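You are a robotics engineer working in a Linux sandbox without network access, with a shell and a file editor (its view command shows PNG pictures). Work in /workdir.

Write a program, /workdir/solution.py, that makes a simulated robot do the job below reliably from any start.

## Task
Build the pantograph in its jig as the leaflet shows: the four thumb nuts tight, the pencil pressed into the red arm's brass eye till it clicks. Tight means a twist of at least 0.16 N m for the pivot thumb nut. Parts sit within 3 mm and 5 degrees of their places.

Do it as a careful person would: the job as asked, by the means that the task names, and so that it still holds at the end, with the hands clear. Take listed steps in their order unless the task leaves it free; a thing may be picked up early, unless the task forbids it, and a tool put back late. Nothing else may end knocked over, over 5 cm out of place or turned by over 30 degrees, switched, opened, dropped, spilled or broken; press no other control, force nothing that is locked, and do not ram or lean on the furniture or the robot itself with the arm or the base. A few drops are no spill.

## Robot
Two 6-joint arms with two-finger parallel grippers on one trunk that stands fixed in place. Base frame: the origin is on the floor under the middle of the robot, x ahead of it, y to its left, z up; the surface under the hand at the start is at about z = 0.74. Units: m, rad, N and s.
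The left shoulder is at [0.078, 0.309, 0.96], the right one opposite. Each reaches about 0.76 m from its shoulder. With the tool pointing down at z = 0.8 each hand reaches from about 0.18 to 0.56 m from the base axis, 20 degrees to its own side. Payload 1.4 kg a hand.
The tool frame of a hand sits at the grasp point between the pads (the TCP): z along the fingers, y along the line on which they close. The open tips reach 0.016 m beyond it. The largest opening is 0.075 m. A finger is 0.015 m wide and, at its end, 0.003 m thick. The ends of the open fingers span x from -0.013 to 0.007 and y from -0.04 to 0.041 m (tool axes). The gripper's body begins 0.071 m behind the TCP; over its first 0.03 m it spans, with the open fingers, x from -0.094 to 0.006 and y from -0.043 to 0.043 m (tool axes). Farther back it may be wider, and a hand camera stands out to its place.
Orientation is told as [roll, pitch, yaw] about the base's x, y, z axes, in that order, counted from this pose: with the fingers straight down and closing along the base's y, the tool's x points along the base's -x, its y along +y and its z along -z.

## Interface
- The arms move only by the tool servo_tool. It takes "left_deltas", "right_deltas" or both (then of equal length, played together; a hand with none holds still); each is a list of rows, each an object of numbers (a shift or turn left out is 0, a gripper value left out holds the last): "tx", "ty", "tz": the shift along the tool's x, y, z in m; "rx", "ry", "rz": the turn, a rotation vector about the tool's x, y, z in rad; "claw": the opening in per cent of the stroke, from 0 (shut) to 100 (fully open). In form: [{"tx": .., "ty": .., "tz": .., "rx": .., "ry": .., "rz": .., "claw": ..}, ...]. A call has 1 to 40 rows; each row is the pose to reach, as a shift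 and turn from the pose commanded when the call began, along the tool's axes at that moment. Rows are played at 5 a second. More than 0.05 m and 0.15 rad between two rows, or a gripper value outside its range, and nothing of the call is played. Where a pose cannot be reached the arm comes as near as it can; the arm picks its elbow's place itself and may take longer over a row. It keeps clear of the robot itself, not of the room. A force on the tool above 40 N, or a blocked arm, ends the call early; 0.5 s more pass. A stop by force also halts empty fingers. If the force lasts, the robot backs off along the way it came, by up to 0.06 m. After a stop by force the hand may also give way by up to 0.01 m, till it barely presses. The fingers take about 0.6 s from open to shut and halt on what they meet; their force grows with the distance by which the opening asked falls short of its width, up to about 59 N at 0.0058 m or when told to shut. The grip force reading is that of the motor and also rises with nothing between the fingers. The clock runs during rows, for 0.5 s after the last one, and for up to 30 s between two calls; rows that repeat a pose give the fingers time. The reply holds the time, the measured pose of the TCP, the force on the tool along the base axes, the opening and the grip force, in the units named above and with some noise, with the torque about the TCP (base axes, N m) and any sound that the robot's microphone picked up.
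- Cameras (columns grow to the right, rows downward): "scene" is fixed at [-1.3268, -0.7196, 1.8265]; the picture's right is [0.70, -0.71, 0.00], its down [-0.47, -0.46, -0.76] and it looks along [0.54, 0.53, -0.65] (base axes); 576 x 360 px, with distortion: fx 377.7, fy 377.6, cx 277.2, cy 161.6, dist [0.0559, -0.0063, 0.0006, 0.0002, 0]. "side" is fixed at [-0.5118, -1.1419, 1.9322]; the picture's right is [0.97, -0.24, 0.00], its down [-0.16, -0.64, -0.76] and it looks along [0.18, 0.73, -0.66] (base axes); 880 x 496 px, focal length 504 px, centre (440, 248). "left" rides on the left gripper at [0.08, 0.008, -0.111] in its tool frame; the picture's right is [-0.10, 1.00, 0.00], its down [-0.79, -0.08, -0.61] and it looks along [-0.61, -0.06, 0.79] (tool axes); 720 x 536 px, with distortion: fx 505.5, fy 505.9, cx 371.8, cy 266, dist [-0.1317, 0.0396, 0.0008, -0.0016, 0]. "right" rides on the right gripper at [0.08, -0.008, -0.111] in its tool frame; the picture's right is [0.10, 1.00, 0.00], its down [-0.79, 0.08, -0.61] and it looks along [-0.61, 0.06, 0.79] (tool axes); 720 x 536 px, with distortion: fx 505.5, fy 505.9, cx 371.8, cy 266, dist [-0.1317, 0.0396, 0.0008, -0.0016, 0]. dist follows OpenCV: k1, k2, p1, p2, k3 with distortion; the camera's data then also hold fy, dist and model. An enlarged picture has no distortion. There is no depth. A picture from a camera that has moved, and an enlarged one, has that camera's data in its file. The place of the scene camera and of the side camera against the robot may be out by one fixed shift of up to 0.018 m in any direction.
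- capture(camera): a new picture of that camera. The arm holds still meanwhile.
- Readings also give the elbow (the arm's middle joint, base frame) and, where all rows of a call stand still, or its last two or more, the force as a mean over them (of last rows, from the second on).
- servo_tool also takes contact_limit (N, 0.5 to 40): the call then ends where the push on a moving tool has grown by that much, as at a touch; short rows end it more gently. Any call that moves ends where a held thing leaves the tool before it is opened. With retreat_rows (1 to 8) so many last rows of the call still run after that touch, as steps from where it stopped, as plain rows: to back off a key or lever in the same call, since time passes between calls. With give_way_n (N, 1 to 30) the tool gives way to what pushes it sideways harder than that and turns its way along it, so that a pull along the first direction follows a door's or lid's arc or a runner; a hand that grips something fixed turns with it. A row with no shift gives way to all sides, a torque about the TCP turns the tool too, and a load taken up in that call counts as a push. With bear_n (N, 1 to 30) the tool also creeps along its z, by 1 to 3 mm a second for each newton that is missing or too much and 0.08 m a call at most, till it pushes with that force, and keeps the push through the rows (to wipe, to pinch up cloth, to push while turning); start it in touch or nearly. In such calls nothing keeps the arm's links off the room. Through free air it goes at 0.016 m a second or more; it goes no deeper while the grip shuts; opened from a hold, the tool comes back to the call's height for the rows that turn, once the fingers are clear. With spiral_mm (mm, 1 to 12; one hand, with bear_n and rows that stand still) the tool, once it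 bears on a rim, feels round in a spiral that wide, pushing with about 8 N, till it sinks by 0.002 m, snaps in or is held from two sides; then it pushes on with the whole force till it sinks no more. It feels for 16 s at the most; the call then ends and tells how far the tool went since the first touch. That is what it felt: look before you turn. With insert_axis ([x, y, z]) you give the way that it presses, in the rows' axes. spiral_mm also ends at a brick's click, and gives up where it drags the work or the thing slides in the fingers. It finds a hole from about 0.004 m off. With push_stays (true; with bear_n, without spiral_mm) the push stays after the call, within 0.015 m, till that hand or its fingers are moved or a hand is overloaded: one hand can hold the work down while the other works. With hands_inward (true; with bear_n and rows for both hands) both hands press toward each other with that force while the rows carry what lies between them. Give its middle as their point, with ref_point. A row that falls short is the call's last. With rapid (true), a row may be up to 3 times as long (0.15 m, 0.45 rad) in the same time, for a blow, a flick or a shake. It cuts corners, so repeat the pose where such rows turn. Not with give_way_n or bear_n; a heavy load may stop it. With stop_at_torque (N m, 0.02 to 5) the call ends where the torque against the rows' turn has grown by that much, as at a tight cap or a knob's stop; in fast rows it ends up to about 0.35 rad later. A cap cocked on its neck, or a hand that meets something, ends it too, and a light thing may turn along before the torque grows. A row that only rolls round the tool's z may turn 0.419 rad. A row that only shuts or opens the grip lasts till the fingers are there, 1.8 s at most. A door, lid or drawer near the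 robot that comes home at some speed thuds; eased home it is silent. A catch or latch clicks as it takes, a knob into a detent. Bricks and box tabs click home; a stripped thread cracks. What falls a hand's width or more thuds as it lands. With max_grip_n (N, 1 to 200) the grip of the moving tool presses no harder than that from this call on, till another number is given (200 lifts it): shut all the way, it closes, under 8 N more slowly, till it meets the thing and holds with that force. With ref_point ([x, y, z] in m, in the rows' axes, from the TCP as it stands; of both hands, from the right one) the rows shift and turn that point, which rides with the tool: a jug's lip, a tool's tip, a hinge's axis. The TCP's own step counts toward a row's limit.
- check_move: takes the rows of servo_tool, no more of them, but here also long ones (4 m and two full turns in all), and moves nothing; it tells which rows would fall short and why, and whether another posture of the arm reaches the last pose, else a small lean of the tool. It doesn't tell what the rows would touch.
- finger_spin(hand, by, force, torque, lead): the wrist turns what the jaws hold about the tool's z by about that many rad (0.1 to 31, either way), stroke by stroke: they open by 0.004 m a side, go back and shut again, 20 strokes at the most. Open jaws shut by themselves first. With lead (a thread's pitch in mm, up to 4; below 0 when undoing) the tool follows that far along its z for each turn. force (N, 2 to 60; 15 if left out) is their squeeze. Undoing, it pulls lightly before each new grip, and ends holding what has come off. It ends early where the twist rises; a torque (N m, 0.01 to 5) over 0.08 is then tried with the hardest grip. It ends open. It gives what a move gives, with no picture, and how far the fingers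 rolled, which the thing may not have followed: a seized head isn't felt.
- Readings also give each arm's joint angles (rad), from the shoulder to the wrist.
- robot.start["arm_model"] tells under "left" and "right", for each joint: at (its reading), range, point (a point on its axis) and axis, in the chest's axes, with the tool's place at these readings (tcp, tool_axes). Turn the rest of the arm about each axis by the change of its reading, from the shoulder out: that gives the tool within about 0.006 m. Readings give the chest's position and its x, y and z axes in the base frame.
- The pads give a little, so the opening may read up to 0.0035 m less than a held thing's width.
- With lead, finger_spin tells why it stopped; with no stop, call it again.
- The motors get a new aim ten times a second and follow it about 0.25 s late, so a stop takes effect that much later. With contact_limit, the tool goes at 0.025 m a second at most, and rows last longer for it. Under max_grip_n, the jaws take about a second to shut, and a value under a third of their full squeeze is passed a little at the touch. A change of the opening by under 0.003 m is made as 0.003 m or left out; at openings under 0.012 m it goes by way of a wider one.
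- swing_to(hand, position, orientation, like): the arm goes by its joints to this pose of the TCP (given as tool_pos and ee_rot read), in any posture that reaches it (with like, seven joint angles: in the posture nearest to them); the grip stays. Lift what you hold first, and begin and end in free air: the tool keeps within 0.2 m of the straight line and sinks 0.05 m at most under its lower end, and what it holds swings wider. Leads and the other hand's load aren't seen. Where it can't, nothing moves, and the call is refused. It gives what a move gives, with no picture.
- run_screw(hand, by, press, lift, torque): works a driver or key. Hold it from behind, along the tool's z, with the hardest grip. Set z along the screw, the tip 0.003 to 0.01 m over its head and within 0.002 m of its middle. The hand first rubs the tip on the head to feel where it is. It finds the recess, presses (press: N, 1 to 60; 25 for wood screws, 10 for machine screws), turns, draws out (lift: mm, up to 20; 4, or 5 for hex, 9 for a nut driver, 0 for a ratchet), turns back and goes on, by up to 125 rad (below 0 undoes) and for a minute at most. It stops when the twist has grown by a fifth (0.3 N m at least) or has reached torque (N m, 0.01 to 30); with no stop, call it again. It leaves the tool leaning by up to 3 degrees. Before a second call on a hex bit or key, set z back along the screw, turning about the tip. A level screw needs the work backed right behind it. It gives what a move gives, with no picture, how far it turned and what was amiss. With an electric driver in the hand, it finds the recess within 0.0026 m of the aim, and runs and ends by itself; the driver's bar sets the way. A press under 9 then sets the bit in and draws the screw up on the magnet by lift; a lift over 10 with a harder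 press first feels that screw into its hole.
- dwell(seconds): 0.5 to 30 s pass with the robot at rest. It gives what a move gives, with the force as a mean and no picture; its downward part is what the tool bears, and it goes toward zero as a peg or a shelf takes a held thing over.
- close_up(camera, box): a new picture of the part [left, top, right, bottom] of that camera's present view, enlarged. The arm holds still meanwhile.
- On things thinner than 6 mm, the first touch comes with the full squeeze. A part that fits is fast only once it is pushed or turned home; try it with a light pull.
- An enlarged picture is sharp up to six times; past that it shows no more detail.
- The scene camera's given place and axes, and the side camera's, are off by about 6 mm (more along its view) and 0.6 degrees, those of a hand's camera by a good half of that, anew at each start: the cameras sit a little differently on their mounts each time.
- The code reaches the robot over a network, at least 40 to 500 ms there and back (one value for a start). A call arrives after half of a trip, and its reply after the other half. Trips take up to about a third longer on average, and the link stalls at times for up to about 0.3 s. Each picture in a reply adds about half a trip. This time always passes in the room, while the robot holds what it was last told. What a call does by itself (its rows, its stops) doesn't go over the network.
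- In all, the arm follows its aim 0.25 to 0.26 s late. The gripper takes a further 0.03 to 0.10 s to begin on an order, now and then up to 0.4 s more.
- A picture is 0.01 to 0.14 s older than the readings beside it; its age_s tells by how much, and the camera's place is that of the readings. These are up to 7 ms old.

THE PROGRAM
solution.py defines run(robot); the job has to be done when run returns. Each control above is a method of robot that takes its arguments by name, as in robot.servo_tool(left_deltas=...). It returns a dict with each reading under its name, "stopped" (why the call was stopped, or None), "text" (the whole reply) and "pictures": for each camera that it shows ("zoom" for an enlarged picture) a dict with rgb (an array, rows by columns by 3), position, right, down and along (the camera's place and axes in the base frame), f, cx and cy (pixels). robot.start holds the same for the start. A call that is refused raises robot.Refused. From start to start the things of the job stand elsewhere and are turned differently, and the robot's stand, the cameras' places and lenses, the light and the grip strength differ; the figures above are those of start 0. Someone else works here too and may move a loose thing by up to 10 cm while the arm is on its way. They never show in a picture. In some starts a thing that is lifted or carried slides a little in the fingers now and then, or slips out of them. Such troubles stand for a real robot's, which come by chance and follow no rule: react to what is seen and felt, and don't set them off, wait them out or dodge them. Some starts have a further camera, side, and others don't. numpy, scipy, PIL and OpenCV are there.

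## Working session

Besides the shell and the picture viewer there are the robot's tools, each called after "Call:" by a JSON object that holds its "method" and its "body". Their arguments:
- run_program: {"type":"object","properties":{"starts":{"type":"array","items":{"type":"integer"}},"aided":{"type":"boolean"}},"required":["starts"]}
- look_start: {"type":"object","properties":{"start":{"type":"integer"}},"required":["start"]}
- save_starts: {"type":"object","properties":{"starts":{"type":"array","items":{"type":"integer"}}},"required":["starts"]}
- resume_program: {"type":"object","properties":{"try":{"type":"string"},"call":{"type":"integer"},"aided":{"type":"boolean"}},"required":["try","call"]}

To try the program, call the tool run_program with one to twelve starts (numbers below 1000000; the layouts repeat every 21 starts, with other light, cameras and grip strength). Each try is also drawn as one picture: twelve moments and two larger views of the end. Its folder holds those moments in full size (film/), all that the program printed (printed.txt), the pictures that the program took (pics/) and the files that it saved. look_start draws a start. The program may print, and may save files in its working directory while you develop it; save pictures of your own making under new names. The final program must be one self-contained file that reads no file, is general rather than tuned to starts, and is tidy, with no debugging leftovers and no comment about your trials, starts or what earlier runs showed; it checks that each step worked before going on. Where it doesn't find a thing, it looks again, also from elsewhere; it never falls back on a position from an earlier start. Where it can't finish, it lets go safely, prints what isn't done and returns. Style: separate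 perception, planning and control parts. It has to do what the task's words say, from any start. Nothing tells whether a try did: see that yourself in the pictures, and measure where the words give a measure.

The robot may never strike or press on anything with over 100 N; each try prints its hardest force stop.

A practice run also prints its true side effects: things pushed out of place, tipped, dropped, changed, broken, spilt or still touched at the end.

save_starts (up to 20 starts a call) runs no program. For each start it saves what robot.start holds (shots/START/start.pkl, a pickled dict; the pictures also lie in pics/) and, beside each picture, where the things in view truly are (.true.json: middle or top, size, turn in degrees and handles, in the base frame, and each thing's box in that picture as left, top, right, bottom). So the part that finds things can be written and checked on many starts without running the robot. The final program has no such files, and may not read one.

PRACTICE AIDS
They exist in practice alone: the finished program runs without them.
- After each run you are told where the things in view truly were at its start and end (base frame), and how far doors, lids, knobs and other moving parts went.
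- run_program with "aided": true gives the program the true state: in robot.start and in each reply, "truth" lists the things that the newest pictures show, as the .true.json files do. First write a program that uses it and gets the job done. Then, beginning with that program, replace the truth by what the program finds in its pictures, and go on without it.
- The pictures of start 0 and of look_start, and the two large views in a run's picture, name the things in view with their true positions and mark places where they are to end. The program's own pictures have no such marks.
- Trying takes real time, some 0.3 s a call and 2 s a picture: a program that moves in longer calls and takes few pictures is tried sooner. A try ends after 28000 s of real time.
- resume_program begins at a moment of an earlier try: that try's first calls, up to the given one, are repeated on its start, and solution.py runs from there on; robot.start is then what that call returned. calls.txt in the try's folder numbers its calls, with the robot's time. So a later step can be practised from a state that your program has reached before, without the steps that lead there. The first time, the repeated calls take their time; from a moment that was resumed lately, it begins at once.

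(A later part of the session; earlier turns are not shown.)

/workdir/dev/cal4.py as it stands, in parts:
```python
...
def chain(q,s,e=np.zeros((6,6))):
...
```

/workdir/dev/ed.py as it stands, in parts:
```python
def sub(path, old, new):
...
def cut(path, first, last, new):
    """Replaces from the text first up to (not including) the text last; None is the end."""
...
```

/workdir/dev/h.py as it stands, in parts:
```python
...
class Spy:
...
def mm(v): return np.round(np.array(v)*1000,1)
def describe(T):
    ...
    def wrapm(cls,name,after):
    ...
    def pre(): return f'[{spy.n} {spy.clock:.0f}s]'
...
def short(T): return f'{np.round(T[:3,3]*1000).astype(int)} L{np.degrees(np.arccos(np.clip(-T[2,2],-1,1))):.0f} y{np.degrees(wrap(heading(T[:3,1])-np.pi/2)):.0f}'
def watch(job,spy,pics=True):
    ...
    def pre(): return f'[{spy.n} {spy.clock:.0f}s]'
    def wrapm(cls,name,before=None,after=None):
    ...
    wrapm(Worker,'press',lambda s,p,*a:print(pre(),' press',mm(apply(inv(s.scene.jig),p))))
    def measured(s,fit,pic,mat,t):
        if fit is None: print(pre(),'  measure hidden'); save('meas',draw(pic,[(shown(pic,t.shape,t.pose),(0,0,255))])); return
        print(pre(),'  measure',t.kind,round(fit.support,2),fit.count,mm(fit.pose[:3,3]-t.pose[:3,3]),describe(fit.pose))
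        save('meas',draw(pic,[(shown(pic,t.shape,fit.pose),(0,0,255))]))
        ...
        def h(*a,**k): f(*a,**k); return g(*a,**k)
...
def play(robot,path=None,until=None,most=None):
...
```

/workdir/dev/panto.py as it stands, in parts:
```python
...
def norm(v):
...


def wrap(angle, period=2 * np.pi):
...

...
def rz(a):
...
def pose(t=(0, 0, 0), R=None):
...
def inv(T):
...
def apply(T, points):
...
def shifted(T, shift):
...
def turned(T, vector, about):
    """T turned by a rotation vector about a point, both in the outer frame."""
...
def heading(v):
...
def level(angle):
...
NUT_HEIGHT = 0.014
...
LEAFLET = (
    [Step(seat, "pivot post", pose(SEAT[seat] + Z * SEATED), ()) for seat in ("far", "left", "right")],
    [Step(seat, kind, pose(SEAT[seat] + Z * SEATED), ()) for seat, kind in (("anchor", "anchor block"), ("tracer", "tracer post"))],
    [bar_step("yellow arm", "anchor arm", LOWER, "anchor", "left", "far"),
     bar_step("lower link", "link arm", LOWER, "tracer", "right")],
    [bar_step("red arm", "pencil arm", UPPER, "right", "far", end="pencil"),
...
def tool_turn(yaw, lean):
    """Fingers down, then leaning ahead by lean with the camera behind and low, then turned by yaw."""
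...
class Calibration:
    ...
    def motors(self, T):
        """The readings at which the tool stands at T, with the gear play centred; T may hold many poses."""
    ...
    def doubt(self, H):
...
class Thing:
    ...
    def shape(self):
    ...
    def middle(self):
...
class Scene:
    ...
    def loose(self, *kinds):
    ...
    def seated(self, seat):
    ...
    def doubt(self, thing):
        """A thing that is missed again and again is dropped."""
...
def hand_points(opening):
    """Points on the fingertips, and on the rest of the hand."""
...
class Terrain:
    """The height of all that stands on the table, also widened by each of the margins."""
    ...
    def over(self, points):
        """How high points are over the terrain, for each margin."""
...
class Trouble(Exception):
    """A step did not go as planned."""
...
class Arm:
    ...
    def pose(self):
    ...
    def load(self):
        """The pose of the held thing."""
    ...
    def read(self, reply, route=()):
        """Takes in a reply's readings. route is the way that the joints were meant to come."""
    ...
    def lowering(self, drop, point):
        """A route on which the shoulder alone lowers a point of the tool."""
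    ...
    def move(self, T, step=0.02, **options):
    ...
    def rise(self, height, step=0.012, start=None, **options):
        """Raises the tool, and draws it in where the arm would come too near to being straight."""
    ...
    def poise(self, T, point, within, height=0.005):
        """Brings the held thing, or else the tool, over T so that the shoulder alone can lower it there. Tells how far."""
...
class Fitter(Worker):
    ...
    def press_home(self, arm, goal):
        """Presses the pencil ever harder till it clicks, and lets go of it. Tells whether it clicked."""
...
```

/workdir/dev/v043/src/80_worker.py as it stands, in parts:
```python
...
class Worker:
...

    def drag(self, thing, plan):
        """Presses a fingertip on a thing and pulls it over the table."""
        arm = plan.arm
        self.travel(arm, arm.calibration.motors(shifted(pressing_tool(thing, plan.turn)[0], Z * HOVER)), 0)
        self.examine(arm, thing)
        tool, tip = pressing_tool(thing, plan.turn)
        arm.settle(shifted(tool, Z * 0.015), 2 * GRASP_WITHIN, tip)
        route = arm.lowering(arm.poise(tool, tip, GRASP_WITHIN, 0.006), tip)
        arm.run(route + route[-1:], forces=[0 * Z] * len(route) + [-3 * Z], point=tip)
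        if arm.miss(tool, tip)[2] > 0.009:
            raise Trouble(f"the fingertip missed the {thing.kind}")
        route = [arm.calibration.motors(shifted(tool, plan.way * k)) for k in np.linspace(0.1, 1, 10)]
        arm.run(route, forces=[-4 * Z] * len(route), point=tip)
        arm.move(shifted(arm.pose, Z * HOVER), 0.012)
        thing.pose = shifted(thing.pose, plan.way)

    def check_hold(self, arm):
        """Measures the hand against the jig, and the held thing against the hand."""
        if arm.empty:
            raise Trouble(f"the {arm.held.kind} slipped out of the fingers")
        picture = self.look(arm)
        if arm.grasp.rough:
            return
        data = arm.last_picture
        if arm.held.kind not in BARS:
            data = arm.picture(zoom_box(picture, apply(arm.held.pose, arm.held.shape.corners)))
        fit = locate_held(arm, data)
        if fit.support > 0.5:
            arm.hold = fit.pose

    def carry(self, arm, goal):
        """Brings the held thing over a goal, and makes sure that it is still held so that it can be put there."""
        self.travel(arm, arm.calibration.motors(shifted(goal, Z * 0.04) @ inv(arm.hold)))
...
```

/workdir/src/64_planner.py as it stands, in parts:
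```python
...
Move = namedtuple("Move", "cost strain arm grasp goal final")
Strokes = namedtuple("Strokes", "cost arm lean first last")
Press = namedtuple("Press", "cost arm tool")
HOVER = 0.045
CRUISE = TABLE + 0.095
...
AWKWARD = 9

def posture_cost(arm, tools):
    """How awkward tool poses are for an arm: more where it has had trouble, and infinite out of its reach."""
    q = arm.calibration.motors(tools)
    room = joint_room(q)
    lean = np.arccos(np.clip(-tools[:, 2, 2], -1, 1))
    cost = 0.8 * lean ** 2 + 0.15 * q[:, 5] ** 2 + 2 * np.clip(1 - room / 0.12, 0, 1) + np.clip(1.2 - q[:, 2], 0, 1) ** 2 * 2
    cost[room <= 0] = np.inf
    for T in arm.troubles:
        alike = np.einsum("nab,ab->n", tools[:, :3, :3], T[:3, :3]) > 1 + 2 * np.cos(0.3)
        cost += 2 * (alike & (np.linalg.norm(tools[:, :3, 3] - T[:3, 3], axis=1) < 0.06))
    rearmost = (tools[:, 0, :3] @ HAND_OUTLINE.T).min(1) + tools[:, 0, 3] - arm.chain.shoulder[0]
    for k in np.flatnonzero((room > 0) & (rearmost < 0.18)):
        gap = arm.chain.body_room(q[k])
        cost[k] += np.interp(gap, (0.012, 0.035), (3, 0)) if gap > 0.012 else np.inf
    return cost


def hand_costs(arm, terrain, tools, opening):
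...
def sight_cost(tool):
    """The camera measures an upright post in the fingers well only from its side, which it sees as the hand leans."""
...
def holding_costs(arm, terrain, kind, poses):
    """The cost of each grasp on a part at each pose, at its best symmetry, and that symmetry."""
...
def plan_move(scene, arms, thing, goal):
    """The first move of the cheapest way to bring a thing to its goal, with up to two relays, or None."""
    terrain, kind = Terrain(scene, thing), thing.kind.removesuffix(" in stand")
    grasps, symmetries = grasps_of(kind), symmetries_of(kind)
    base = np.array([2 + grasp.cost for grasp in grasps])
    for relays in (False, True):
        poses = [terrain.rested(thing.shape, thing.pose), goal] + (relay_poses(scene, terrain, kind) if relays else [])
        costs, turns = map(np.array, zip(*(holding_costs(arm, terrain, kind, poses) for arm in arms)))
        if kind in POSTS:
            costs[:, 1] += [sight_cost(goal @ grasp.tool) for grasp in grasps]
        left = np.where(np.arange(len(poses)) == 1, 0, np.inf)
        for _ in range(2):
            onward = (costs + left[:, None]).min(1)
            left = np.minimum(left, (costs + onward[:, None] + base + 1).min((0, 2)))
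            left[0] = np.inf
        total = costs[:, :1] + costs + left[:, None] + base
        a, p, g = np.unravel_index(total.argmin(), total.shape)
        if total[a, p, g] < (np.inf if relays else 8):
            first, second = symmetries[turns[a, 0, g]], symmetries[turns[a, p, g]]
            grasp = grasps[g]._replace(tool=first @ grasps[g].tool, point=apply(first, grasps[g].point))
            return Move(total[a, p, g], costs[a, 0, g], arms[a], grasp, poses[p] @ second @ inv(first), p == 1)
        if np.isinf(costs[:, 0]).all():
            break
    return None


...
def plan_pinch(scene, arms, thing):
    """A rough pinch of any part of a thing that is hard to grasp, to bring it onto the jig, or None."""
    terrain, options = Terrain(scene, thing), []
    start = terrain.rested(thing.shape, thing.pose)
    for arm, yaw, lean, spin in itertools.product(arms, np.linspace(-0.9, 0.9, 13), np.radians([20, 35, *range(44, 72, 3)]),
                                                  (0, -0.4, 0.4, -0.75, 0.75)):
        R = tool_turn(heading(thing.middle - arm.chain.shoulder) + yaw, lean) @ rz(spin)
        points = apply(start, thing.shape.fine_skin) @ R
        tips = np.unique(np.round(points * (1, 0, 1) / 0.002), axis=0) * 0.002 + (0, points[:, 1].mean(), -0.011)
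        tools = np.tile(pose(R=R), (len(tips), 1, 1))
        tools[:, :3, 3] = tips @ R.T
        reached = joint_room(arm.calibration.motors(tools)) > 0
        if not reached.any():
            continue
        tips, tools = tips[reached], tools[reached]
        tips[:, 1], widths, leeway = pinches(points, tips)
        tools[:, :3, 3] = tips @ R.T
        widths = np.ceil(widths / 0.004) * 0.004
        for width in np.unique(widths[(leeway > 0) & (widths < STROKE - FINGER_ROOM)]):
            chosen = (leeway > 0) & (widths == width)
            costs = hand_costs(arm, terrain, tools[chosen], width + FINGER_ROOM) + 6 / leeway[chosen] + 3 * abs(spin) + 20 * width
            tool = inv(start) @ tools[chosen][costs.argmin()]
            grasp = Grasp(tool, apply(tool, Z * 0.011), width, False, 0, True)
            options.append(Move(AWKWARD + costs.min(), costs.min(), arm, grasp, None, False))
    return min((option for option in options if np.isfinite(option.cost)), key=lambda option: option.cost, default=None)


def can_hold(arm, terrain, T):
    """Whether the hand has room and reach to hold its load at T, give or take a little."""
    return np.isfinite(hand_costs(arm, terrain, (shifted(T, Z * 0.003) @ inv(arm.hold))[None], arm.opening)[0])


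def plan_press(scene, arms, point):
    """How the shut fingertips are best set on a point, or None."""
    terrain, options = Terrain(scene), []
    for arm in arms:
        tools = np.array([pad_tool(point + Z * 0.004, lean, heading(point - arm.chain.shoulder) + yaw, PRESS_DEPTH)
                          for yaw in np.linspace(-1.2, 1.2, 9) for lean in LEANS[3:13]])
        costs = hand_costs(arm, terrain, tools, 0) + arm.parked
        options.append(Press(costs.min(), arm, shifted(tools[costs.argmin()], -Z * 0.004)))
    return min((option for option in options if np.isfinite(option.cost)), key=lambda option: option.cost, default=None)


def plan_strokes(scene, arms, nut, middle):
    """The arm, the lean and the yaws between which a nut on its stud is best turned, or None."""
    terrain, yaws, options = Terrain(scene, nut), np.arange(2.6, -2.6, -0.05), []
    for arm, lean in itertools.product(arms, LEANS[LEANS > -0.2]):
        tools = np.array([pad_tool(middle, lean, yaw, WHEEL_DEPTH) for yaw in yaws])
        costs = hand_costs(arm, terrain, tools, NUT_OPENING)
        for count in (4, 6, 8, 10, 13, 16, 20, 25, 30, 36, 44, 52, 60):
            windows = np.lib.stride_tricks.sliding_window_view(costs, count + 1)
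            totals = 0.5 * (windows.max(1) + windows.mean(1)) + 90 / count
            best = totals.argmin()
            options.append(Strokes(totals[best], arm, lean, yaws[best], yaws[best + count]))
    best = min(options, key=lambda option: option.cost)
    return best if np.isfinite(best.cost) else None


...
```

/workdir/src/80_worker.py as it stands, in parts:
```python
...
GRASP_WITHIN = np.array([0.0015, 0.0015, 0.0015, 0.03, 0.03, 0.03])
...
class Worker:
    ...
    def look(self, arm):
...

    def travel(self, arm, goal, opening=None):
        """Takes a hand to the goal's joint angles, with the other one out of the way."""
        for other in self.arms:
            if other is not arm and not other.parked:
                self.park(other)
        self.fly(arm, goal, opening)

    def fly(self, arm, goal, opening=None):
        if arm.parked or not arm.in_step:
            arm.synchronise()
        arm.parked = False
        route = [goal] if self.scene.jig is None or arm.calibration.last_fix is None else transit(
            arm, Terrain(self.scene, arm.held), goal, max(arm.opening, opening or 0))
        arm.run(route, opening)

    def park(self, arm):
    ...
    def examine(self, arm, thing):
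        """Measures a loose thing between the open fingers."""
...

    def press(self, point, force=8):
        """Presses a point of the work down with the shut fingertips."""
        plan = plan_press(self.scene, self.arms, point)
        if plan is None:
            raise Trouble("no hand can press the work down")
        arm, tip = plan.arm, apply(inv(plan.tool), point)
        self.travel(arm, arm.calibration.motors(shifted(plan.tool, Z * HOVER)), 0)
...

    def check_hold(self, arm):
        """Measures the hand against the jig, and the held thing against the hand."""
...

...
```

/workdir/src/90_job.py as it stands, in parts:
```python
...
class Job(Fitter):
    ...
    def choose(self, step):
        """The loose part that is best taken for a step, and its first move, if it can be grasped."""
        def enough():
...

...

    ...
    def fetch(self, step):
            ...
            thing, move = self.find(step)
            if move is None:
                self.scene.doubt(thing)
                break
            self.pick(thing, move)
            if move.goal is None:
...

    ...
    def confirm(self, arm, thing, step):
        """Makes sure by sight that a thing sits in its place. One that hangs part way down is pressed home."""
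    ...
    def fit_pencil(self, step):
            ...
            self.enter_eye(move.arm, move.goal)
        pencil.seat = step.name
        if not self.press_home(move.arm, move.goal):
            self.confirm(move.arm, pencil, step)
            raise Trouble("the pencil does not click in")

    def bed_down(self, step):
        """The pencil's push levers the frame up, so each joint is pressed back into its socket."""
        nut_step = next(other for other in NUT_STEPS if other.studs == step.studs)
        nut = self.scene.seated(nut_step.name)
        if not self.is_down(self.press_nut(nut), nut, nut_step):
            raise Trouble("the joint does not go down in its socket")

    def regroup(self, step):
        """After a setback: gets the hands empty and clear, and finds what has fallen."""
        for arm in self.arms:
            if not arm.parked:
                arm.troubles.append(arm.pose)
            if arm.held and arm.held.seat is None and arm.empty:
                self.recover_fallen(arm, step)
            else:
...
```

```bash
cd /workdir; cat dev/p4.py; cat dev/t9; cat dev/ed.py; cat dev/build.py; ls runs | tail -30
```

```text
exec(open('/workdir/dev/h.py').read())
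run,ck,kind=sys.argv[1:4]
n,job=pickle.load(open(f'/workdir/runs/{run}/ck_{ck}.pkl','rb')); S=job.scene
t=max(S.loose(kind),key=lambda t:t.middle[0]); print(describe(t.pose), np.round(t.pose[:3,2],2))
ter=Terrain(S,t); arm=job.arms[0]; sh=apply(arm.calibration.base(arm.calibration.x),arm.chain.shoulder)
az=heading(t.middle-sh); print('r',norm((t.middle-sh)[:2]),np.degrees(az))
top=apply(t.pose,t.shape.corners)[:,2].max()
for spin in (0,-.4,.4,-.75,.75,-1.1,1.1,-1.57,1.57):
    txt=f'spin {spin:5.2f}'
    for below in (0.0,0.004,0.008):
        best=(-1,0,0)
        for lean in range(40,85,1):
          for yaw in (0,-.15,.15):
            R=tool_turn(az+yaw,np.radians(lean))@rz(spin)
            d=np.arange(-0.05,0.04,0.001)
            P=np.r_[t.middle[:2],top-below]+d[:,None]*level(az)-R@(0,0,0.013)
            T=np.tile(pose(R=R),(len(d),1,1)); T[:,:3,3]=P
            ok=joint_room(arm.calibration.motors(T))>0
            if not ok.any(): continue
            k=np.flatnonzero(ok)[-1]
            body=ter.over(apply(T[k],hand_points(0)[1]))[:,1].min()
            if body>0.002 and d[k]>best[0]: best=(d[k],lean,yaw)
        txt+=f' | {below*1000:.0f} below: past {best[0]*1000:4.0f} L{best[1]} y{best[2]:5.2f}'
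    print(txt)
export OMP_NUM_THREADS=1 OPENBLAS_NUM_THREADS=1; cd /workdir; rm -f /tmp/t9_*.pkl
python dev/t9.py 0 2 "$@" & python dev/t9.py 1 2 "$@"; wait; python dev/t9s.py
def sub(path, old, new):
    path='/workdir/src/'+path; s=open(path).read()
    assert s.count(old)==1, (path, s.count(old), old)
    open(path,'w').write(s.replace(old,new))
def cut(path, first, last, new):
    """Replaces from the text first up to (not including) the text last; None is the end."""
    path='/workdir/src/'+path; s=open(path).read()
    assert s.count(first)==1, (path, s.count(first), first)
    a=s.index(first); b=len(s) if last is None else s.index(last,a+1)
    open(path,'w').write(s[:a]+new+s[b:])
import glob
parts=[open(f).read().strip('\n') for f in sorted(glob.glob('/workdir/src/*.py'))]
open('/workdir/dev/panto.py','w').write('\n\n\n'.join(parts)+'\n')
041_start1
042_start1
043_start0
043_start1
043_start10
043_start11
043_start2
043_start3
043_start4
043_start5
043_start6
043_start7
043_start8
043_start9
044_start7
045_start7
046_start1
047_start33
047_start34
047_start35
047_start36
047_start37
047_start38
047_start39
047_start40
047_start41
047_start44
047_start46
047_start48
048_start48
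```

```bash
cd /workdir; cat > /tmp/e.py <<'EOF'
import sys; sys.path.insert(0,'/workdir/dev')
from ed import *
sub('64_planner.py','''Press = namedtuple("Press", "cost arm tool")
''','''Press = namedtuple("Press", "cost arm tool tip")
Drag = namedtuple("Drag", "press tools")
''')
sub('64_planner.py','''def can_hold(arm, terrain, T):''','''def plan_touch(arms, terrain, thing):
    """How the ends of the shut fingers are best laid on top of a thing at the edge of the reach, or None."""
    points = apply(thing.pose, thing.shape.fine_skin)
    top = points[points[:, 2] > points[:, 2].max() - 0.001].mean(0)
    ends = np.array([point for point in hand_points(0)[0] if point[2] > 0.008])
    options = []
    for arm, yaw, lean, spin in itertools.product(arms, (0, -0.15, 0.15), np.radians(np.arange(30, 81, 2)), (0, -1.57, 1.57)):
        outward = heading(top - arm.chain.shoulder)
        R = tool_turn(outward + yaw, lean) @ rz(spin)
        tip = np.average(ends, 0, np.exp(-ends @ R[2] / 0.0015))
        past = np.array([0.005, 0.002, 0, -0.002, -0.004])
        tools = np.array([pose(top + level(outward) * distance - R @ tip, R) for distance in past])
        costs = hand_costs(arm, terrain, tools, 0) - 500 * past
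        options.append(Press(costs.min(), arm, tools[costs.argmin()], tip))
    return cheapest(options)


def plan_drag(scene, arms, thing):
    """How a thing that is too far away to be grasped is drawn nearer by the fingertips, or None."""
    terrain = Terrain(scene, thing)
    press = plan_touch(arms, terrain, thing)
    if press is None:
        return None
    shoulder, points, ways = press.arm.chain.shoulder, apply(thing.pose, thing.shape.skin), []
    floor = terrain.over(points * (1, 1, 0))[:, 0].max()
    for direction in heading(shoulder - thing.middle) + np.radians(np.arange(-85, 86, 5)):
        tools = [press.tool]
        for length in np.arange(0.01, 0.165, 0.01):
            shift = level(direction) * length
            turn = wrap(heading(thing.middle + shift - shoulder) - heading(thing.middle - shoulder))
            tools = tools + [shifted(turned(press.tool, Z * turn, thing.middle), shift)]
            if (terrain.over((points + shift) * (1, 1, 0))[:, 1].min() < floor - 0.004
                    or np.isinf(hand_costs(press.arm, terrain, tools[-1][None], 0)[0])):
                break
            ways.append((shifted(thing.pose, shift), length, tools))
    if not ways:
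        return None
    ends, lengths, routes = zip(*ways)
    costs = (np.minimum(holding_costs(press.arm, terrain, thing.kind.removesuffix(" in stand"), ends)[0].min(1), 15)
             + 30 * np.linalg.norm(np.array(ends)[:, :2, 3] - shoulder[:2], axis=1) + 15 * np.array(lengths))
    return Drag(press, routes[costs.argmin()])


def can_hold(arm, terrain, T):''')
sub('64_planner.py','''def posture_cost(arm, tools):''','''def cheapest(options):
    return min((option for option in options if np.isfinite(option.cost)), key=lambda option: option.cost, default=None)


def posture_cost(arm, tools):''')
sub('64_planner.py','''            options.append(Move(AWKWARD + costs.min(), costs.min(), arm, grasp, None, False))
    return min((option for option in options if np.isfinite(option.cost)), key=lambda option: option.cost, default=None)''','''            options.append(Move(AWKWARD + costs.min(), costs.min(), arm, grasp, None, False))
    return cheapest(options)''')
sub('64_planner.py','''        options.append(Press(costs.min(), arm, shifted(tools[costs.argmin()], -Z * 0.004)))
    return min((option for option in options if np.isfinite(option.cost)), key=lambda option: option.cost, default=None)''','''        tool = shifted(tools[costs.argmin()], -Z * 0.004)
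        options.append(Press(costs.min(), arm, tool, apply(inv(tool), point)))
    return cheapest(options)''')
sub('64_planner.py','''    best = min(options, key=lambda option: option.cost)
    return best if np.isfinite(best.cost) else None''','''    return cheapest(options)''')
EOF
python /tmp/e.py; python dev/build.py
cat > dev/p5.py <<'EOF'
exec(open('/workdir/dev/h.py').read())
import time
for run,ck,kind in (('047_start44',128,'pivot post'),('047_start46',116,'anchor block'),('047_start48',139,'pivot post')):
    n,job=pickle.load(open(f'/workdir/runs/{run}/ck_{ck}.pkl','rb')); S=job.scene
    t=max(S.loose(kind),key=lambda t:t.middle[0]); print(run,describe(t.pose), np.round(t.pose[:3,2],2), mm(apply(inv(S.jig),t.middle)))
    t0=time.time(); d=plan_drag(S,job.arms,t)
    print(time.time()-t0)
    if d is None: print(None); continue
    p=d.press
    print(p.arm.name,round(p.cost,1),short(p.tool),'tip',mm(p.tip),'at',mm(apply(p.tool,p.tip)-t.middle),np.round(p.arm.calibration.motors(p.tool),2))
    print(len(d.tools),mm(apply(d.tools[-1],p.tip)-apply(p.tool,p.tip)),np.round(p.arm.calibration.motors(d.tools[-1]),2), 'hover',np.round(p.arm.calibration.motors(shifted(p.tool,Z*HOVER)),2))
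    t.pose=shifted(t.pose,apply(d.tools[-1],p.tip)-apply(p.tool,p.tip))
    step=[s for g in LEAFLET for s in g if s.kind==kind and s.name not in job.done][0]
    m=plan_move(S,job.arms,t,S.jig@step.place); print(m and (m.cost,m.strain,m.final,short(t.pose@m.grasp.tool)))
    m=plan_pinch(S,job.arms,t); print(m and (m.cost,m.strain,m.final,short(t.pose@m.grasp.tool)))
EOF
OMP_NUM_THREADS=1 python dev/p5.py
```

```text
047_start44 [ 743.1 -104.2  739.9] yaw 35 tilt 0.6 [0. 0. 1.] [ 364.9 -204.7   -1.1]
3.014038324356079
right 1.6 [ 739 -111  799] L76 y114 tip [-3.3  2.1 12.6] at [ 5.1  1.3 35. ] [ 0.3  1.6  0.6 -0.3  1.4 -1.6]
17 [-157.1  -30.3    0. ] [ 0.3  1.1  1.9 -1.   1.3 -1.6] hover [ 0.3  1.5  0.7 -0.2  1.4 -1.6]
(np.float64(3.3820752597818715), np.float64(0.7677712813380355), np.True_, '[ 583 -137  775] L41 y35')
(np.float64(11.006232727605148), np.float64(2.006232727605149), False, '[ 577 -136  788] L35 y9')
047_start46 [ 810.2 -268.5  739.5] yaw 30 tilt 1.0 [-0.  0.  1.] [ 366.9 -247.9   -5.5]
2.184580087661743
right -0.4 [ 804 -264  792] L68 y-96 tip [-3.2 -2.  12.9] at [ 4.4  0.2 31. ] [ 0.   1.5  0.7 -0.2  1.7  1.6]
17 [-159.9   -6.7    0. ] [ 0.   1.   1.9 -0.9  1.7  1.6] hover [ 0.   1.4  0.8 -0.2  1.7  1.6]
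(np.float64(3.412663319791209), np.float64(0.5950720403958036), np.True_, '[ 646 -277  775] L42 y30')
(np.float64(10.96172534261911), np.float64(1.9617253426191088), False, '[ 640 -275  787] L35 y2')
047_start48 [719.1 -10.4 748.6] yaw 7 tilt 89.4 [ 0.9 -0.5  0. ] [289.4 -62.8 -11.2]
0.4008748531341553
right 6.0 [721 -21 767] L54 y-76 tip [-3.2 -1.7 13.3] at [-4.3 -1.7  8.8] [0.4 1.5 0.5 0.2 1.7 1.6]
4 [-26.6 -13.8   0. ] [ 0.4  1.3  1.  -0.   1.7  1.6] hover [0.4 1.4 0.6 0.3 1.7 1.6]
None
None
```

```bash
cd /workdir; cat > dev/p6.py <<'EOF'
exec(open('/workdir/dev/h.py').read())
run,ck,kind=('047_start48',139,'pivot post')
n,job=pickle.load(open(f'/workdir/runs/{run}/ck_{ck}.pkl','rb')); S=job.scene
print(describe(S.jig))
thing=max(S.loose(kind),key=lambda t:t.middle[0])
terrain = Terrain(S, thing)
press = plan_touch(job.arms, terrain, thing)
shoulder, points, ways = press.arm.chain.shoulder, apply(thing.pose, thing.shape.skin), []
floor = terrain.over(points * (1, 1, 0))[:, 0].max(); print(floor)
for direction in heading(shoulder - thing.middle) + np.radians(np.arange(-85, 86, 5)):
    tools = [press.tool]; txt=f'{np.degrees(wrap(direction-heading(S.jig[:,0]))):.0f}: '
    for length in np.arange(0.01, 0.205, 0.01):
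        shift = level(direction) * length
        turn = wrap(heading(thing.middle + shift - shoulder) - heading(thing.middle - shoulder))
        tools = tools + [shifted(turned(press.tool, Z * turn, thing.middle), shift)]
        if terrain.over((points + shift) * (1, 1, 0))[:, 1].min() < floor - 0.004: txt+='THING'; break
        if np.isinf(hand_costs(press.arm, terrain, tools[-1][None], 0)[0]): txt+='HAND'; break
        c=holding_costs(press.arm, terrain, thing.kind, [shifted(thing.pose,shift)])[0].min()
        txt+=f'{c:.0f} '
    print(txt)
EOF
OMP_NUM_THREADS=1 python dev/p6.py
```

```text
[442.5  23.6 760. ] yaw 4 tilt 0.0
-0.7400000095367432
114: inf inf inf inf inf HAND
119: inf inf inf inf inf THING
124: inf inf inf inf THING
129: inf inf inf inf THING
134: inf inf inf inf THING
139: inf inf inf THING
144: inf inf inf THING
149: inf inf inf THING
154: inf inf inf THING
159: inf inf THING
164: inf inf THING
169: inf inf THING
174: inf inf THING
179: inf inf THING
-176: inf inf THING
-171: inf inf THING
-166: inf inf THING
-161: inf inf THING
-156: inf inf inf THING
-151: inf inf inf THING
-146: inf inf inf THING
-141: inf inf inf THING
-136: inf inf inf THING
-131: inf inf inf inf THING
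-126: inf inf inf inf THING
-121: inf inf inf inf inf THING
-116: inf inf inf inf inf inf THING
-111: inf inf inf inf inf inf inf THING
-106: inf inf inf inf inf inf inf inf inf THING
-101: inf inf inf inf inf inf inf inf inf inf inf inf inf inf THING
-96: inf inf inf inf inf inf inf inf inf inf inf inf inf inf inf inf inf inf inf inf 
-91: inf inf inf inf inf inf inf inf inf inf inf inf inf inf inf inf inf inf inf inf 
-86: inf inf inf inf inf inf inf inf inf inf inf inf THING
-81: inf inf inf inf inf THING
-76: inf inf inf THING
```

```bash
cd /workdir; cat > /tmp/e.py <<'EOF'
import sys; sys.path.insert(0,'/workdir/dev')
from ed import *
sub('64_planner.py','''    ends, lengths, routes = zip(*ways)
    costs = (np.minimum(holding_costs(press.arm, terrain, thing.kind.removesuffix(" in stand"), ends)[0].min(1), 15)
             + 30 * np.linalg.norm(np.array(ends)[:, :2, 3] - shoulder[:2], axis=1) + 15 * np.array(lengths))
    return Drag(press, routes[costs.argmin()])
''','''    ends, lengths, routes = zip(*ways)
    holding = holding_costs(press.arm, terrain, thing.kind.removesuffix(" in stand"), ends)[0].min(1)
    distance = np.linalg.norm(np.array(ends)[:, :2, 3] - shoulder[:2], axis=1)
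    return Drag(press, routes[np.argmin(np.minimum(holding + 40 * np.array(lengths), 30 * distance + 2 * np.array(lengths)))])
''')
cut('80_worker.py','    def press(self, point, force=8):','    def check_hold','''    def drag(self, thing, plan):
        """Draws a thing nearer with the fingertips on its top. An upright one is only brushed, as it will topple."""
        arm, tip, planned = plan.press.arm, plan.press.tip, thing.middle
        self.travel(arm, arm.calibration.motors(shifted(plan.tools[0], Z * 0.025)), 0)
        self.examine(arm, thing)
        tools = [shifted(tool, thing.middle - planned - Z * 0.008) for tool in plan.tools]
        route = arm.lowering(arm.poise(tools[0], tip, GRASP_WITHIN, 0.018), tip)
        force = 0 if thing.pose[2, 2] > 0.9 else 2.5
        arm.run(route + [arm.calibration.motors(tool) for tool in tools[:1] + tools], point=tip,
                forces=np.outer([0] * len(route) + [0.5] + [1] * len(tools), -Z * force))
        thing.pose = shifted(thing.pose, apply(tools[-1], tip) - apply(tools[0], tip))
        arm.rise(HOVER)

    def lean_on(self, plan, force=8):
        """Sets the shut fingertips on the work, and leaves them pressing on it."""
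        arm = plan.arm
        self.fly(arm, arm.calibration.motors(shifted(plan.tool, Z * HOVER)), 0)
        self.look(arm)
        route = arm.lowering(arm.poise(plan.tool, plan.tip, GRASP_WITHIN, 0.01), plan.tip)
        arm.run(route + route[-1:] * 4, forces=np.outer([0] * len(route) + [0.3, 0.7, 1, 1], -Z * force), point=plan.tip)

    def press(self, point):
        """Presses a point of the work down. Tells which arm did it."""
        plan = plan_press(self.scene, self.arms, point)
        if plan is None:
            raise Trouble("no hand can press the work down")
        self.clear_way(plan.arm)
        self.lean_on(plan)
        plan.arm.rise(HOVER)
        return plan.arm

''')
cut('80_worker.py','    def travel(self, arm, goal, opening=None):','    def fly(','''    def clear_way(self, arm):
        for other in self.arms:
            if other is not arm and not other.parked:
                self.park(other)

    def travel(self, arm, goal, opening=None):
        """Takes a hand to the goal's joint angles, with the other one out of the way."""
        self.clear_way(arm)
        self.fly(arm, goal, opening)

''')
sub('90_job.py','''        """The loose part that is best taken for a step, and its first move, if it can be grasped."""''','''        """The loose part that is best taken for a step, and its first move, if it can be grasped."""''')
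sub('90_job.py','''            if move is None:
                self.scene.doubt(thing)
                break
''','''            drag = plan_drag(self.scene, self.arms, thing) if move is None or move.strain > AWKWARD + 3 else None
            if drag:
                self.drag(thing, drag)
                continue
            if move is None:
                self.scene.doubt(thing)
                break
''')
sub('90_job.py','''        pencil.seat = step.name
        if not self.press_home(move.arm, move.goal):
            self.confirm(move.arm, pencil, step)
            raise Trouble("the pencil does not click in")
''','''        pencil.seat = step.name
        with self.frame_held_down(move.arm):
            clicked = self.press_home(move.arm, move.goal)
        if not clicked:
            self.confirm(move.arm, pencil, step)
            raise Trouble("the pencil does not click in")

    @contextlib.contextmanager
    def frame_held_down(self, busy):
        """A push on the eye levers the frame up, so the left hand leans on the left joint while the right one is busy."""
        right, left = self.arms
        plan = plan_press(self.scene, [left], apply(self.scene.seated("left nut").pose, Z * NUT_HEIGHT))
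        helping = busy is right and plan is not None
        if helping:
            self.lean_on(plan, 10)
        yield
        if helping:
            left.rise(HOVER)
''')
sub('90_job.py','''"""The pencil's push levers the frame up, so each joint is pressed back into its socket."""''','''"""Presses a joint into its socket, out of which the pencil's push may have levered it."""''')
sub('64_planner.py','''            costs[:, 1] += [sight_cost(goal @ grasp.tool) for grasp in grasps]
''','''            costs[:, 1] += [sight_cost(goal @ grasp.tool) for grasp in grasps]
        if kind == "pencil":
            costs[:, 1] += [[4 * (arm.name == "left")] for arm in arms]
''')
sub('64_planner.py','''    """The first move of the cheapest way to bring a thing to its goal, with up to two relays, or None."""''','''    """The first move of the cheapest way to bring a thing to its goal, with up to two relays, or None.

    The pencil is better put in by the right hand, as the left one can then hold the frame down.
    """''')
EOF
python /tmp/e.py; python dev/build.py;  OMP_NUM_THREADS=1 python dev/p5.py; cat dev/p2.py; ls runs/047_start35/ck_* runs/047_start37/ck_* | tr '\n' ' '; grep -n "STEP pencil" runs/047_*/printed.txt
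```

```text
047_start44 [ 743.1 -104.2  739.9] yaw 35 tilt 0.6 [0. 0. 1.] [ 364.9 -204.7   -1.1]
3.030594825744629
right 1.6 [ 739 -111  799] L76 y114 tip [-3.3  2.1 12.6] at [ 5.1  1.3 35. ] [ 0.3  1.6  0.6 -0.3  1.4 -1.6]
7 [-58.9 -11.4   0. ] [ 0.3  1.3  1.3 -0.7  1.4 -1.6] hover [ 0.3  1.5  0.7 -0.2  1.4 -1.6]
(np.float64(5.600791635249548), np.float64(1.9239693232810267), np.True_, '[ 681 -116  789] L57 y5')
(np.float64(11.713304402594218), np.float64(2.7133044025942192), False, '[ 674 -117  796] L59 y8')
047_start46 [ 810.2 -268.5  739.5] yaw 30 tilt 1.0 [-0.  0.  1.] [ 366.9 -247.9   -5.5]
2.16561222076416
right -0.4 [ 804 -264  792] L68 y-96 tip [-3.2 -2.  12.9] at [ 4.4  0.2 31. ] [ 0.   1.5  0.7 -0.2  1.7  1.6]
4 [-30.   -1.3   0. ] [ 0.   1.3  1.1 -0.4  1.7  1.6] hover [ 0.   1.4  0.8 -0.2  1.7  1.6]
(np.float64(6.406820013198397), np.float64(2.1857326345446855), np.True_, '[ 776 -270  785] L63 y-0')
(np.float64(12.724453567519888), np.float64(3.7244535675198875), False, '[ 768 -270  785] L65 y2')
047_start48 [719.1 -10.4 748.6] yaw 7 tilt 89.4 [ 0.9 -0.5  0. ] [289.4 -62.8 -11.2]
0.3902873992919922
right 6.0 [721 -21 767] L54 y-76 tip [-3.2 -1.7 13.3] at [-4.3 -1.7  8.8] [0.4 1.5 0.5 0.2 1.7 1.6]
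15 [ -18.5 -138.     0. ] [ 0.2  1.2  1.3 -0.2  1.8  1.6] hover [0.4 1.4 0.6 0.3 1.7 1.6]
None
(np.float64(13.164377788035754), np.float64(4.164377788035755), False, '[ 711 -159  764] L47 y12')
exec(open('/workdir/dev/h.py').read())
import time
for run in sys.argv[1:]:
    f=sorted(glob.glob(f'/workdir/runs/{run}/ck_*.pkl'),key=lambda f:int(f.split('_')[-1][:-4]))[0]
    n,job=pickle.load(open(f,'rb')); S=job.scene
    for t in S.things:
        steps=[s for g in LEAFLET for s in g if t.kind in kinds_for(s)]
        if not steps or t.kind in BARS or min(norm((t.middle-a.chain.shoulder)[:2]) for a in job.arms)<0.56 and t.pose[2,2]>0.9: continue
        t0=time.time(); m=plan_move(S,job.arms,t,S.jig@steps[0].place); t1=time.time()
        txt=f'{run[4:]} {t.kind[:6]} {t.score:.2f} {np.round(t.middle[:2]*100)} r{min(norm((t.middle-a.chain.shoulder)[:2]) for a in job.arms):.3f} '+('up' if t.pose[2,2]>0.9 else f'ly{np.degrees(heading(t.pose[:3,2])):.0f}')
        txt+=' | '+(f'{m.arm.name[0]} {"F" if m.final else "R"} {m.cost:.1f} s{m.strain:.1f} w{m.grasp.width} {short(t.pose@m.grasp.tool)}' if m else 'None')+f' {t1-t0:.1f}s'
        if m is None or m.strain>6:
            p=plan_pinch(S,job.arms,t)
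            txt+=' | pinch '+(f'{p.arm.name[0]} s{p.strain:.1f} w{p.grasp.width:.3f} {short(t.pose@p.grasp.tool)} tilt {(t.pose@p.grasp.tool)[2,1]:.2f}' if p else 'None')+f' {time.time()-t1:.1f}s'
        print(txt,flush=True)
runs/047_start35/ck_141.pkl runs/047_start35/ck_174.pkl runs/047_start35/ck_201.pkl runs/047_start35/ck_234.pkl runs/047_start35/ck_260.pkl runs/047_start35/ck_281.pkl runs/047_start35/ck_307.pkl runs/047_start35/ck_332.pkl runs/047_start35/ck_372.pkl runs/047_start35/ck_49.pkl runs/047_start35/ck_500.pkl runs/047_start35/ck_582.pkl runs/047_start35/ck_679.pkl runs/047_start35/ck_75.pkl runs/047_start35/ck_787.pkl runs/047_start35/ck_800.pkl runs/047_start35/ck_836.pkl runs/047_start35/ck_844.pkl runs/047_start35/ck_97.pkl runs/047_start37/ck_1070.pkl runs/047_start37/ck_110.pkl runs/047_start37/ck_1107.pkl runs/047_start37/ck_1151.pkl runs/047_start37/ck_1162.pkl runs/047_start37/ck_134.pkl runs/047_start37/ck_163.pkl runs/047_start37/ck_188.pkl runs/047_start37/ck_260.pkl runs/047_start37/ck_298.pkl runs/047_start37/ck_330.pkl runs/047_start37/ck_357.pkl runs/047_start37/ck_415.pkl runs/047_start37/ck_437.pkl runs/047_start37/ck_559.pkl runs/047_start37/ck_67.pkl runs/047_start37/ck_710.pkl runs/047_start37/ck_824.pkl runs/047_start37/ck_932.pkl runs/047_start37/ck_940.pkl runs/047_start33/printed.txt:217:[1011 1840s] STEP pencil
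runs/047_start33/printed.txt:223:[1022 1858s] STEP pencil
runs/047_start35/printed.txt:164:[787 1722s] STEP pencil
runs/047_start35/printed.txt:171:[800 1750s] STEP pencil
runs/047_start35/printed.txt:192:[836 1818s] STEP pencil
runs/047_start35/printed.txt:197:[844 1830s] STEP pencil
runs/047_start36/printed.txt:184:[897 1733s] STEP pencil
runs/047_start36/printed.txt:190:[909 1753s] STEP pencil
runs/047_start36/printed.txt:196:[919 1767s] STEP pencil
runs/047_start36/printed.txt:202:[929 1782s] STEP pencil
runs/047_start37/printed.txt:219:[1070 2301s] STEP pencil
runs/047_start37/printed.txt:227:[1107 2391s] STEP pencil
runs/047_start37/printed.txt:250:[1151 2468s] STEP pencil
runs/047_start37/printed.txt:257:[1162 2487s] STEP pencil
runs/047_start40/printed.txt:188:[949 2160s] STEP pencil
```

```bash
cd /workdir; cat > /tmp/e.py <<'EOF'
import sys; sys.path.insert(0,'/workdir/dev')
from ed import *
sub('64_planner.py','holding + 40 * np.array(lengths)','holding + 20 * np.array(lengths)')
s=open('/workdir/dev/h.py').read()
s=s.replace("""    def measured(s,fit,pic,mat,t):""","""    wrapm(Worker,'drag',lambda s,t,p:print(pre(),' drag',t.kind,round(t.score,2),p.press.arm.name,short(p.tools[0]),'->',short(p.tools[-1]),'lying'*int(t.pose[2,2]<0.9)))
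    wrapm(Worker,'lean_on',None,lambda s,r,p,*a:print(pre(),'  leaning',p.arm.name,mm(apply(inv(s.scene.jig),apply(p.arm.pose,p.tip))),spy.log[-1][3][p.arm.name+'_contact_force']))
    wrapm(Scene,'locate_hand',None,lambda s,r,arm,pic:None if r else print(pre(),'  nofix'))
    def measured(s,fit,pic,mat,t):""")
open('/workdir/dev/h.py','w').write(s)
EOF
python /tmp/e.py; python dev/build.py;  OMP_NUM_THREADS=1 python dev/p5.py | head -12
cat > solution.py <<'EOF'
exec(open('/workdir/dev/h.py').read())
def run(robot): play(robot, until='tracer', most=4)
EOF
```

```text
047_start44 [ 743.1 -104.2  739.9] yaw 35 tilt 0.6 [0. 0. 1.] [ 364.9 -204.7   -1.1]
3.2276527881622314
right 1.6 [ 739 -111  799] L76 y114 tip [-3.3  2.1 12.6] at [ 5.1  1.3 35. ] [ 0.3  1.6  0.6 -0.3  1.4 -1.6]
10 [-88.4 -17.1   0. ] [ 0.3  1.2  1.5 -0.8  1.3 -1.6] hover [ 0.3  1.5  0.7 -0.2  1.4 -1.6]
(np.float64(4.609547001964934), np.float64(1.0722204486850588), np.True_, '[ 651 -122  789] L53 y5')
(np.float64(11.397494502159986), np.float64(2.397494502159986), False, '[ 643 -123  793] L53 y8')
047_start46 [ 810.2 -268.5  739.5] yaw 30 tilt 1.0 [-0.  0.  1.] [ 366.9 -247.9   -5.5]
2.0975162982940674
right -0.4 [ 804 -264  792] L68 y-96 tip [-3.2 -2.  12.9] at [ 4.4  0.2 31. ] [ 0.   1.5  0.7 -0.2  1.7  1.6]
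8 [-69.9  -2.9   0. ] [ 0.   1.2  1.4 -0.6  1.7  1.6] hover [ 0.   1.4  0.8 -0.2  1.7  1.6]
(np.float64(5.075281096329977), np.float64(1.1469428016941836), np.True_, '[ 735 -271  786] L55 y-0')
(np.float64(11.467762385838324), np.float64(2.467762385838323), False, '[ 727 -272  787] L53 y2')
```

Call:
{"method": "run_program", "body": {"starts": [65,67,69,55,56,57,58,59,60,62,61,54]}}

```text
start 65: the program ran to its end; ended at 403 s after 205 calls; force stops 0; side effects: none; picture: runs/049_start65/film.png
truly, at the start (base frame, m): pivot post middle [0.759, -0.074, 0.767], turned -139.0 degrees; tracer post middle [0.423, -0.196, 0.749], turned 96.0 degrees; pivot post middle [0.65, -0.066, 0.767], turned -115.0 degrees; pivot post middle [0.592, -0.122, 0.767], turned 155.0 degrees; anchor block middle [0.4, -0.285, 0.763], turned -13.0 degrees; anchor arm middle [0.466, 0.417, 0.759], turned 156.0 degrees; link arm middle [0.482, 0.453, 0.759], turned 156.0 degrees; pencil arm middle [0.498, 0.49, 0.759], turned 156.0 degrees; link arm middle [0.514, 0.527, 0.759], turned 156.0 degrees; pivot thumb nut middle [0.335, 0.046, 0.747], turned -175.0 degrees; pivot thumb nut middle [0.676, -0.265, 0.747], turned -5.0 degrees; pivot thumb nut middle [0.351, -0.163, 0.747], turned 162.0 degrees; pivot thumb nut middle [0.341, -0.045, 0.747], turned -148.0 degrees; pantograph pencil middle [0.494, -0.315, 0.783], turned -65.0 degrees; pencil stand middle [0.494, -0.315, 0.762], turned -65.0 degrees; arm rest middle [0.49, 0.472, 0.748], turned -114.0 degrees
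truly, at the end (base frame, m): pivot post middle [0.741, -0.097, 0.749], turned 27.0 degrees; tracer post middle [0.423, -0.196, 0.749], turned 96.0 degrees; pivot post middle [0.5, 0.22, 0.771], turned -90.0 degrees; pivot post middle [0.607, 0.13, 0.771], turned 180.0 degrees; anchor block middle [0.4, -0.285, 0.763], turned -13.0 degrees; anchor arm middle [0.466, 0.417, 0.759], turned 156.0 degrees; link arm middle [0.482, 0.453, 0.759], turned 156.0 degrees; pencil arm middle [0.498, 0.49, 0.759], turned 156.0 degrees; link arm middle [0.514, 0.527, 0.759], turned 156.0 degrees; pivot thumb nut middle [0.335, 0.046, 0.747], turned -175.0 degrees; pivot thumb nut middle [0.676, -0.265, 0.747], turned -5.0 degrees; pivot thumb nut middle [0.351, -0.163, 0.747], turned 162.0 degrees; pivot thumb nut middle [0.341, -0.045, 0.747], turned -148.0 degrees; pantograph pencil middle [0.494, -0.315, 0.783], turned -65.0 degrees; arm rest middle [0.49, 0.472, 0.748], turned -114.0 degrees; pencil stand middle [0.494, -0.315, 0.762], turned -65.0 degrees
                                                                                                                                                                                                                                                                                                                                                                                                                                                                                                                                                                                                                                                                                                                                                                                                                                                                                                                                                                                                                                                                                                                                                                                                                                                                                                                                                                                    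                                                                                                                                                                                                                                                                                                                                                                                                                                                                                                                                                                                                                                                                                                                                                                                                                                                                                                                                                            RESULT 403s {'left': 1, 'right': 4} undone ['right', 'anchor', 'tracer', 'yellow arm', 'lower link', 'red arm', 'upper link', 'far nut', 'left nut', 'right nut', 'tracer nut', 'pencil', 'far joint', 'left joint', 'right joint', 'tracer joint']

start 67: the program ran to its end; ended at 446 s after 233 calls; force stops 0; side effects: none; picture: runs/049_start67/film.png
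truly, at the start (base frame, m): pivot post middle [0.721, -0.389, 0.767], turned -29.0 degrees; tracer post middle [0.751, -0.222, 0.749], turned -165.0 degrees; pivot post middle [0.579, -0.261, 0.767], turned 107.0 degrees; pivot post middle [0.453, -0.27, 0.767], turned 13.0 degrees; anchor block middle [0.81, -0.268, 0.763], turned -150.0 degrees; anchor arm middle [0.565, 0.259, 0.759], turned 179.0 degrees; link arm middle [0.565, 0.299, 0.759], turned 179.0 degrees; pencil arm middle [0.566, 0.339, 0.759], turned 179.0 degrees; link arm middle [0.566, 0.379, 0.759], turned 179.0 degrees; pivot thumb nut middle [0.737, -0.443, 0.747], turned 18.0 degrees; pivot thumb nut middle [0.446, -0.476, 0.747], turned -36.0 degrees; pivot thumb nut middle [0.491, -0.332, 0.747], turned 172.0 degrees; pantograph pencil middle [0.43, -0.413, 0.783], turned -111.0 degrees; pencil stand middle [0.43, -0.413, 0.762], turned -111.0 degrees; brass thumb nut middle [0.455, 0.56, 0.747], turned -90.0 degrees; side upright middle [0.56, 0.585, 0.845], turned -90.0 degrees
truly, at the end (base frame, m): pivot post middle [0.55, 0.07, 0.771], turned 0.0 degrees; tracer post middle [0.443, -0.02, 0.771], turned 0.0 degrees; pivot post middle [0.657, -0.02, 0.771], turned 90.0 degrees; pivot post middle [0.55, -0.11, 0.771], turned 0.0 degrees; anchor block middle [0.443, 0.16, 0.767], turned -90.0 degrees; anchor arm middle [0.565, 0.259, 0.759], turned 179.0 degrees; link arm middle [0.565, 0.299, 0.759], turned 179.0 degrees; pencil arm middle [0.566, 0.339, 0.759], turned 179.0 degrees; link arm middle [0.566, 0.379, 0.759], turned 179.0 degrees; pivot thumb nut middle [0.737, -0.443, 0.747], turned 18.0 degrees; pivot thumb nut middle [0.446, -0.476, 0.747], turned -36.0 degrees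; pivot thumb nut middle [0.491, -0.332, 0.747], turned 172.0 degrees; pantograph pencil middle [0.43, -0.413, 0.783], turned -111.0 degrees; pencil stand middle [0.43, -0.413, 0.762], turned -111.0 degrees; side upright middle [0.56, 0.585, 0.845], turned -90.0 degrees; middle upright middle [0.615, 0.585, 0.833], turned -90.0 degrees
                                                                                                                                                                                                                                                                                                                                                                                                                                                                                                                                                                                                                                                                                                                                                                                                                                                                                                                                                                                                                                                                                                                                                                                                                                                                                                                                                                                                                                                                                                                                                                                                                                                                                                                                                                                                                                                                                                                                                                                                                                                                                                                                              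                                                                                                                                                                                                                                                    RESULT 446s {} undone ['yellow arm', 'lower link', 'red arm', 'upper link', 'far nut', 'left nut', 'right nut', 'tracer nut', 'pencil', 'far joint', 'left joint', 'right joint', 'tracer joint']

start 69: the program ran to its end; ended at 527 s after 273 calls; force stops 0; side effects: none; picture: runs/049_start69/film.png
truly, at the start (base frame, m): pivot post middle [0.704, -0.07, 0.767], turned -96.0 degrees; tracer post middle [0.626, -0.207, 0.749], turned 74.0 degrees; pivot post middle [0.739, -0.038, 0.749], turned 62.0 degrees; pivot post middle [0.424, -0.248, 0.767], turned -113.0 degrees; anchor block middle [0.737, -0.339, 0.763], turned 158.0 degrees; anchor arm middle [0.555, 0.305, 0.759], turned 180.0 degrees; link arm middle [0.555, 0.345, 0.759], turned 180.0 degrees; pencil arm middle [0.555, 0.385, 0.759], turned 180.0 degrees; link arm middle [0.555, 0.425, 0.759], turned 180.0 degrees; pivot thumb nut middle [0.593, -0.384, 0.747], turned -19.0 degrees; pivot thumb nut middle [0.405, -0.427, 0.747], turned -120.0 degrees; pivot thumb nut middle [0.392, -0.191, 0.747], turned 69.0 degrees; pivot thumb nut middle [0.374, -0.308, 0.747], turned -121.0 degrees; pantograph pencil middle [0.515, -0.395, 0.783], turned -90.0 degrees; pencil stand middle [0.515, -0.395, 0.762], turned -90.0 degrees; brass thumb nut middle [0.455, 0.61, 0.747], turned -90.0 degrees
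truly, at the end (base frame, m): pivot post middle [0.55, 0.12, 0.771], turned -90.0 degrees; tracer post middle [0.443, 0.03, 0.771], turned -91.0 degrees; pivot post middle [0.55, -0.06, 0.771], turned 0.0 degrees; pivot post middle [0.657, 0.03, 0.771], turned -90.0 degrees; anchor block middle [0.443, 0.21, 0.767], turned 180.0 degrees; anchor arm middle [0.555, 0.305, 0.759], turned 180.0 degrees; link arm middle [0.555, 0.345, 0.759], turned 180.0 degrees; pencil arm middle [0.555, 0.385, 0.759], turned 180.0 degrees; link arm middle [0.555, 0.425, 0.759], turned 180.0 degrees; pivot thumb nut middle [0.593, -0.384, 0.747], turned -19.0 degrees; pivot thumb nut middle [0.405, -0.427, 0.747], turned -120.0 degrees; pivot thumb nut middle [0.392, -0.191, 0.747], turned 69.0 degrees; pivot thumb nut middle [0.374, -0.308, 0.747], turned -121.0 degrees; pantograph pencil middle [0.515, -0.395, 0.783], turned -90.0 degrees; pencil stand middle [0.515, -0.395, 0.762], turned -90.0 degrees; brass thumb nut middle [0.455, 0.61, 0.747], turned -90.0 degrees
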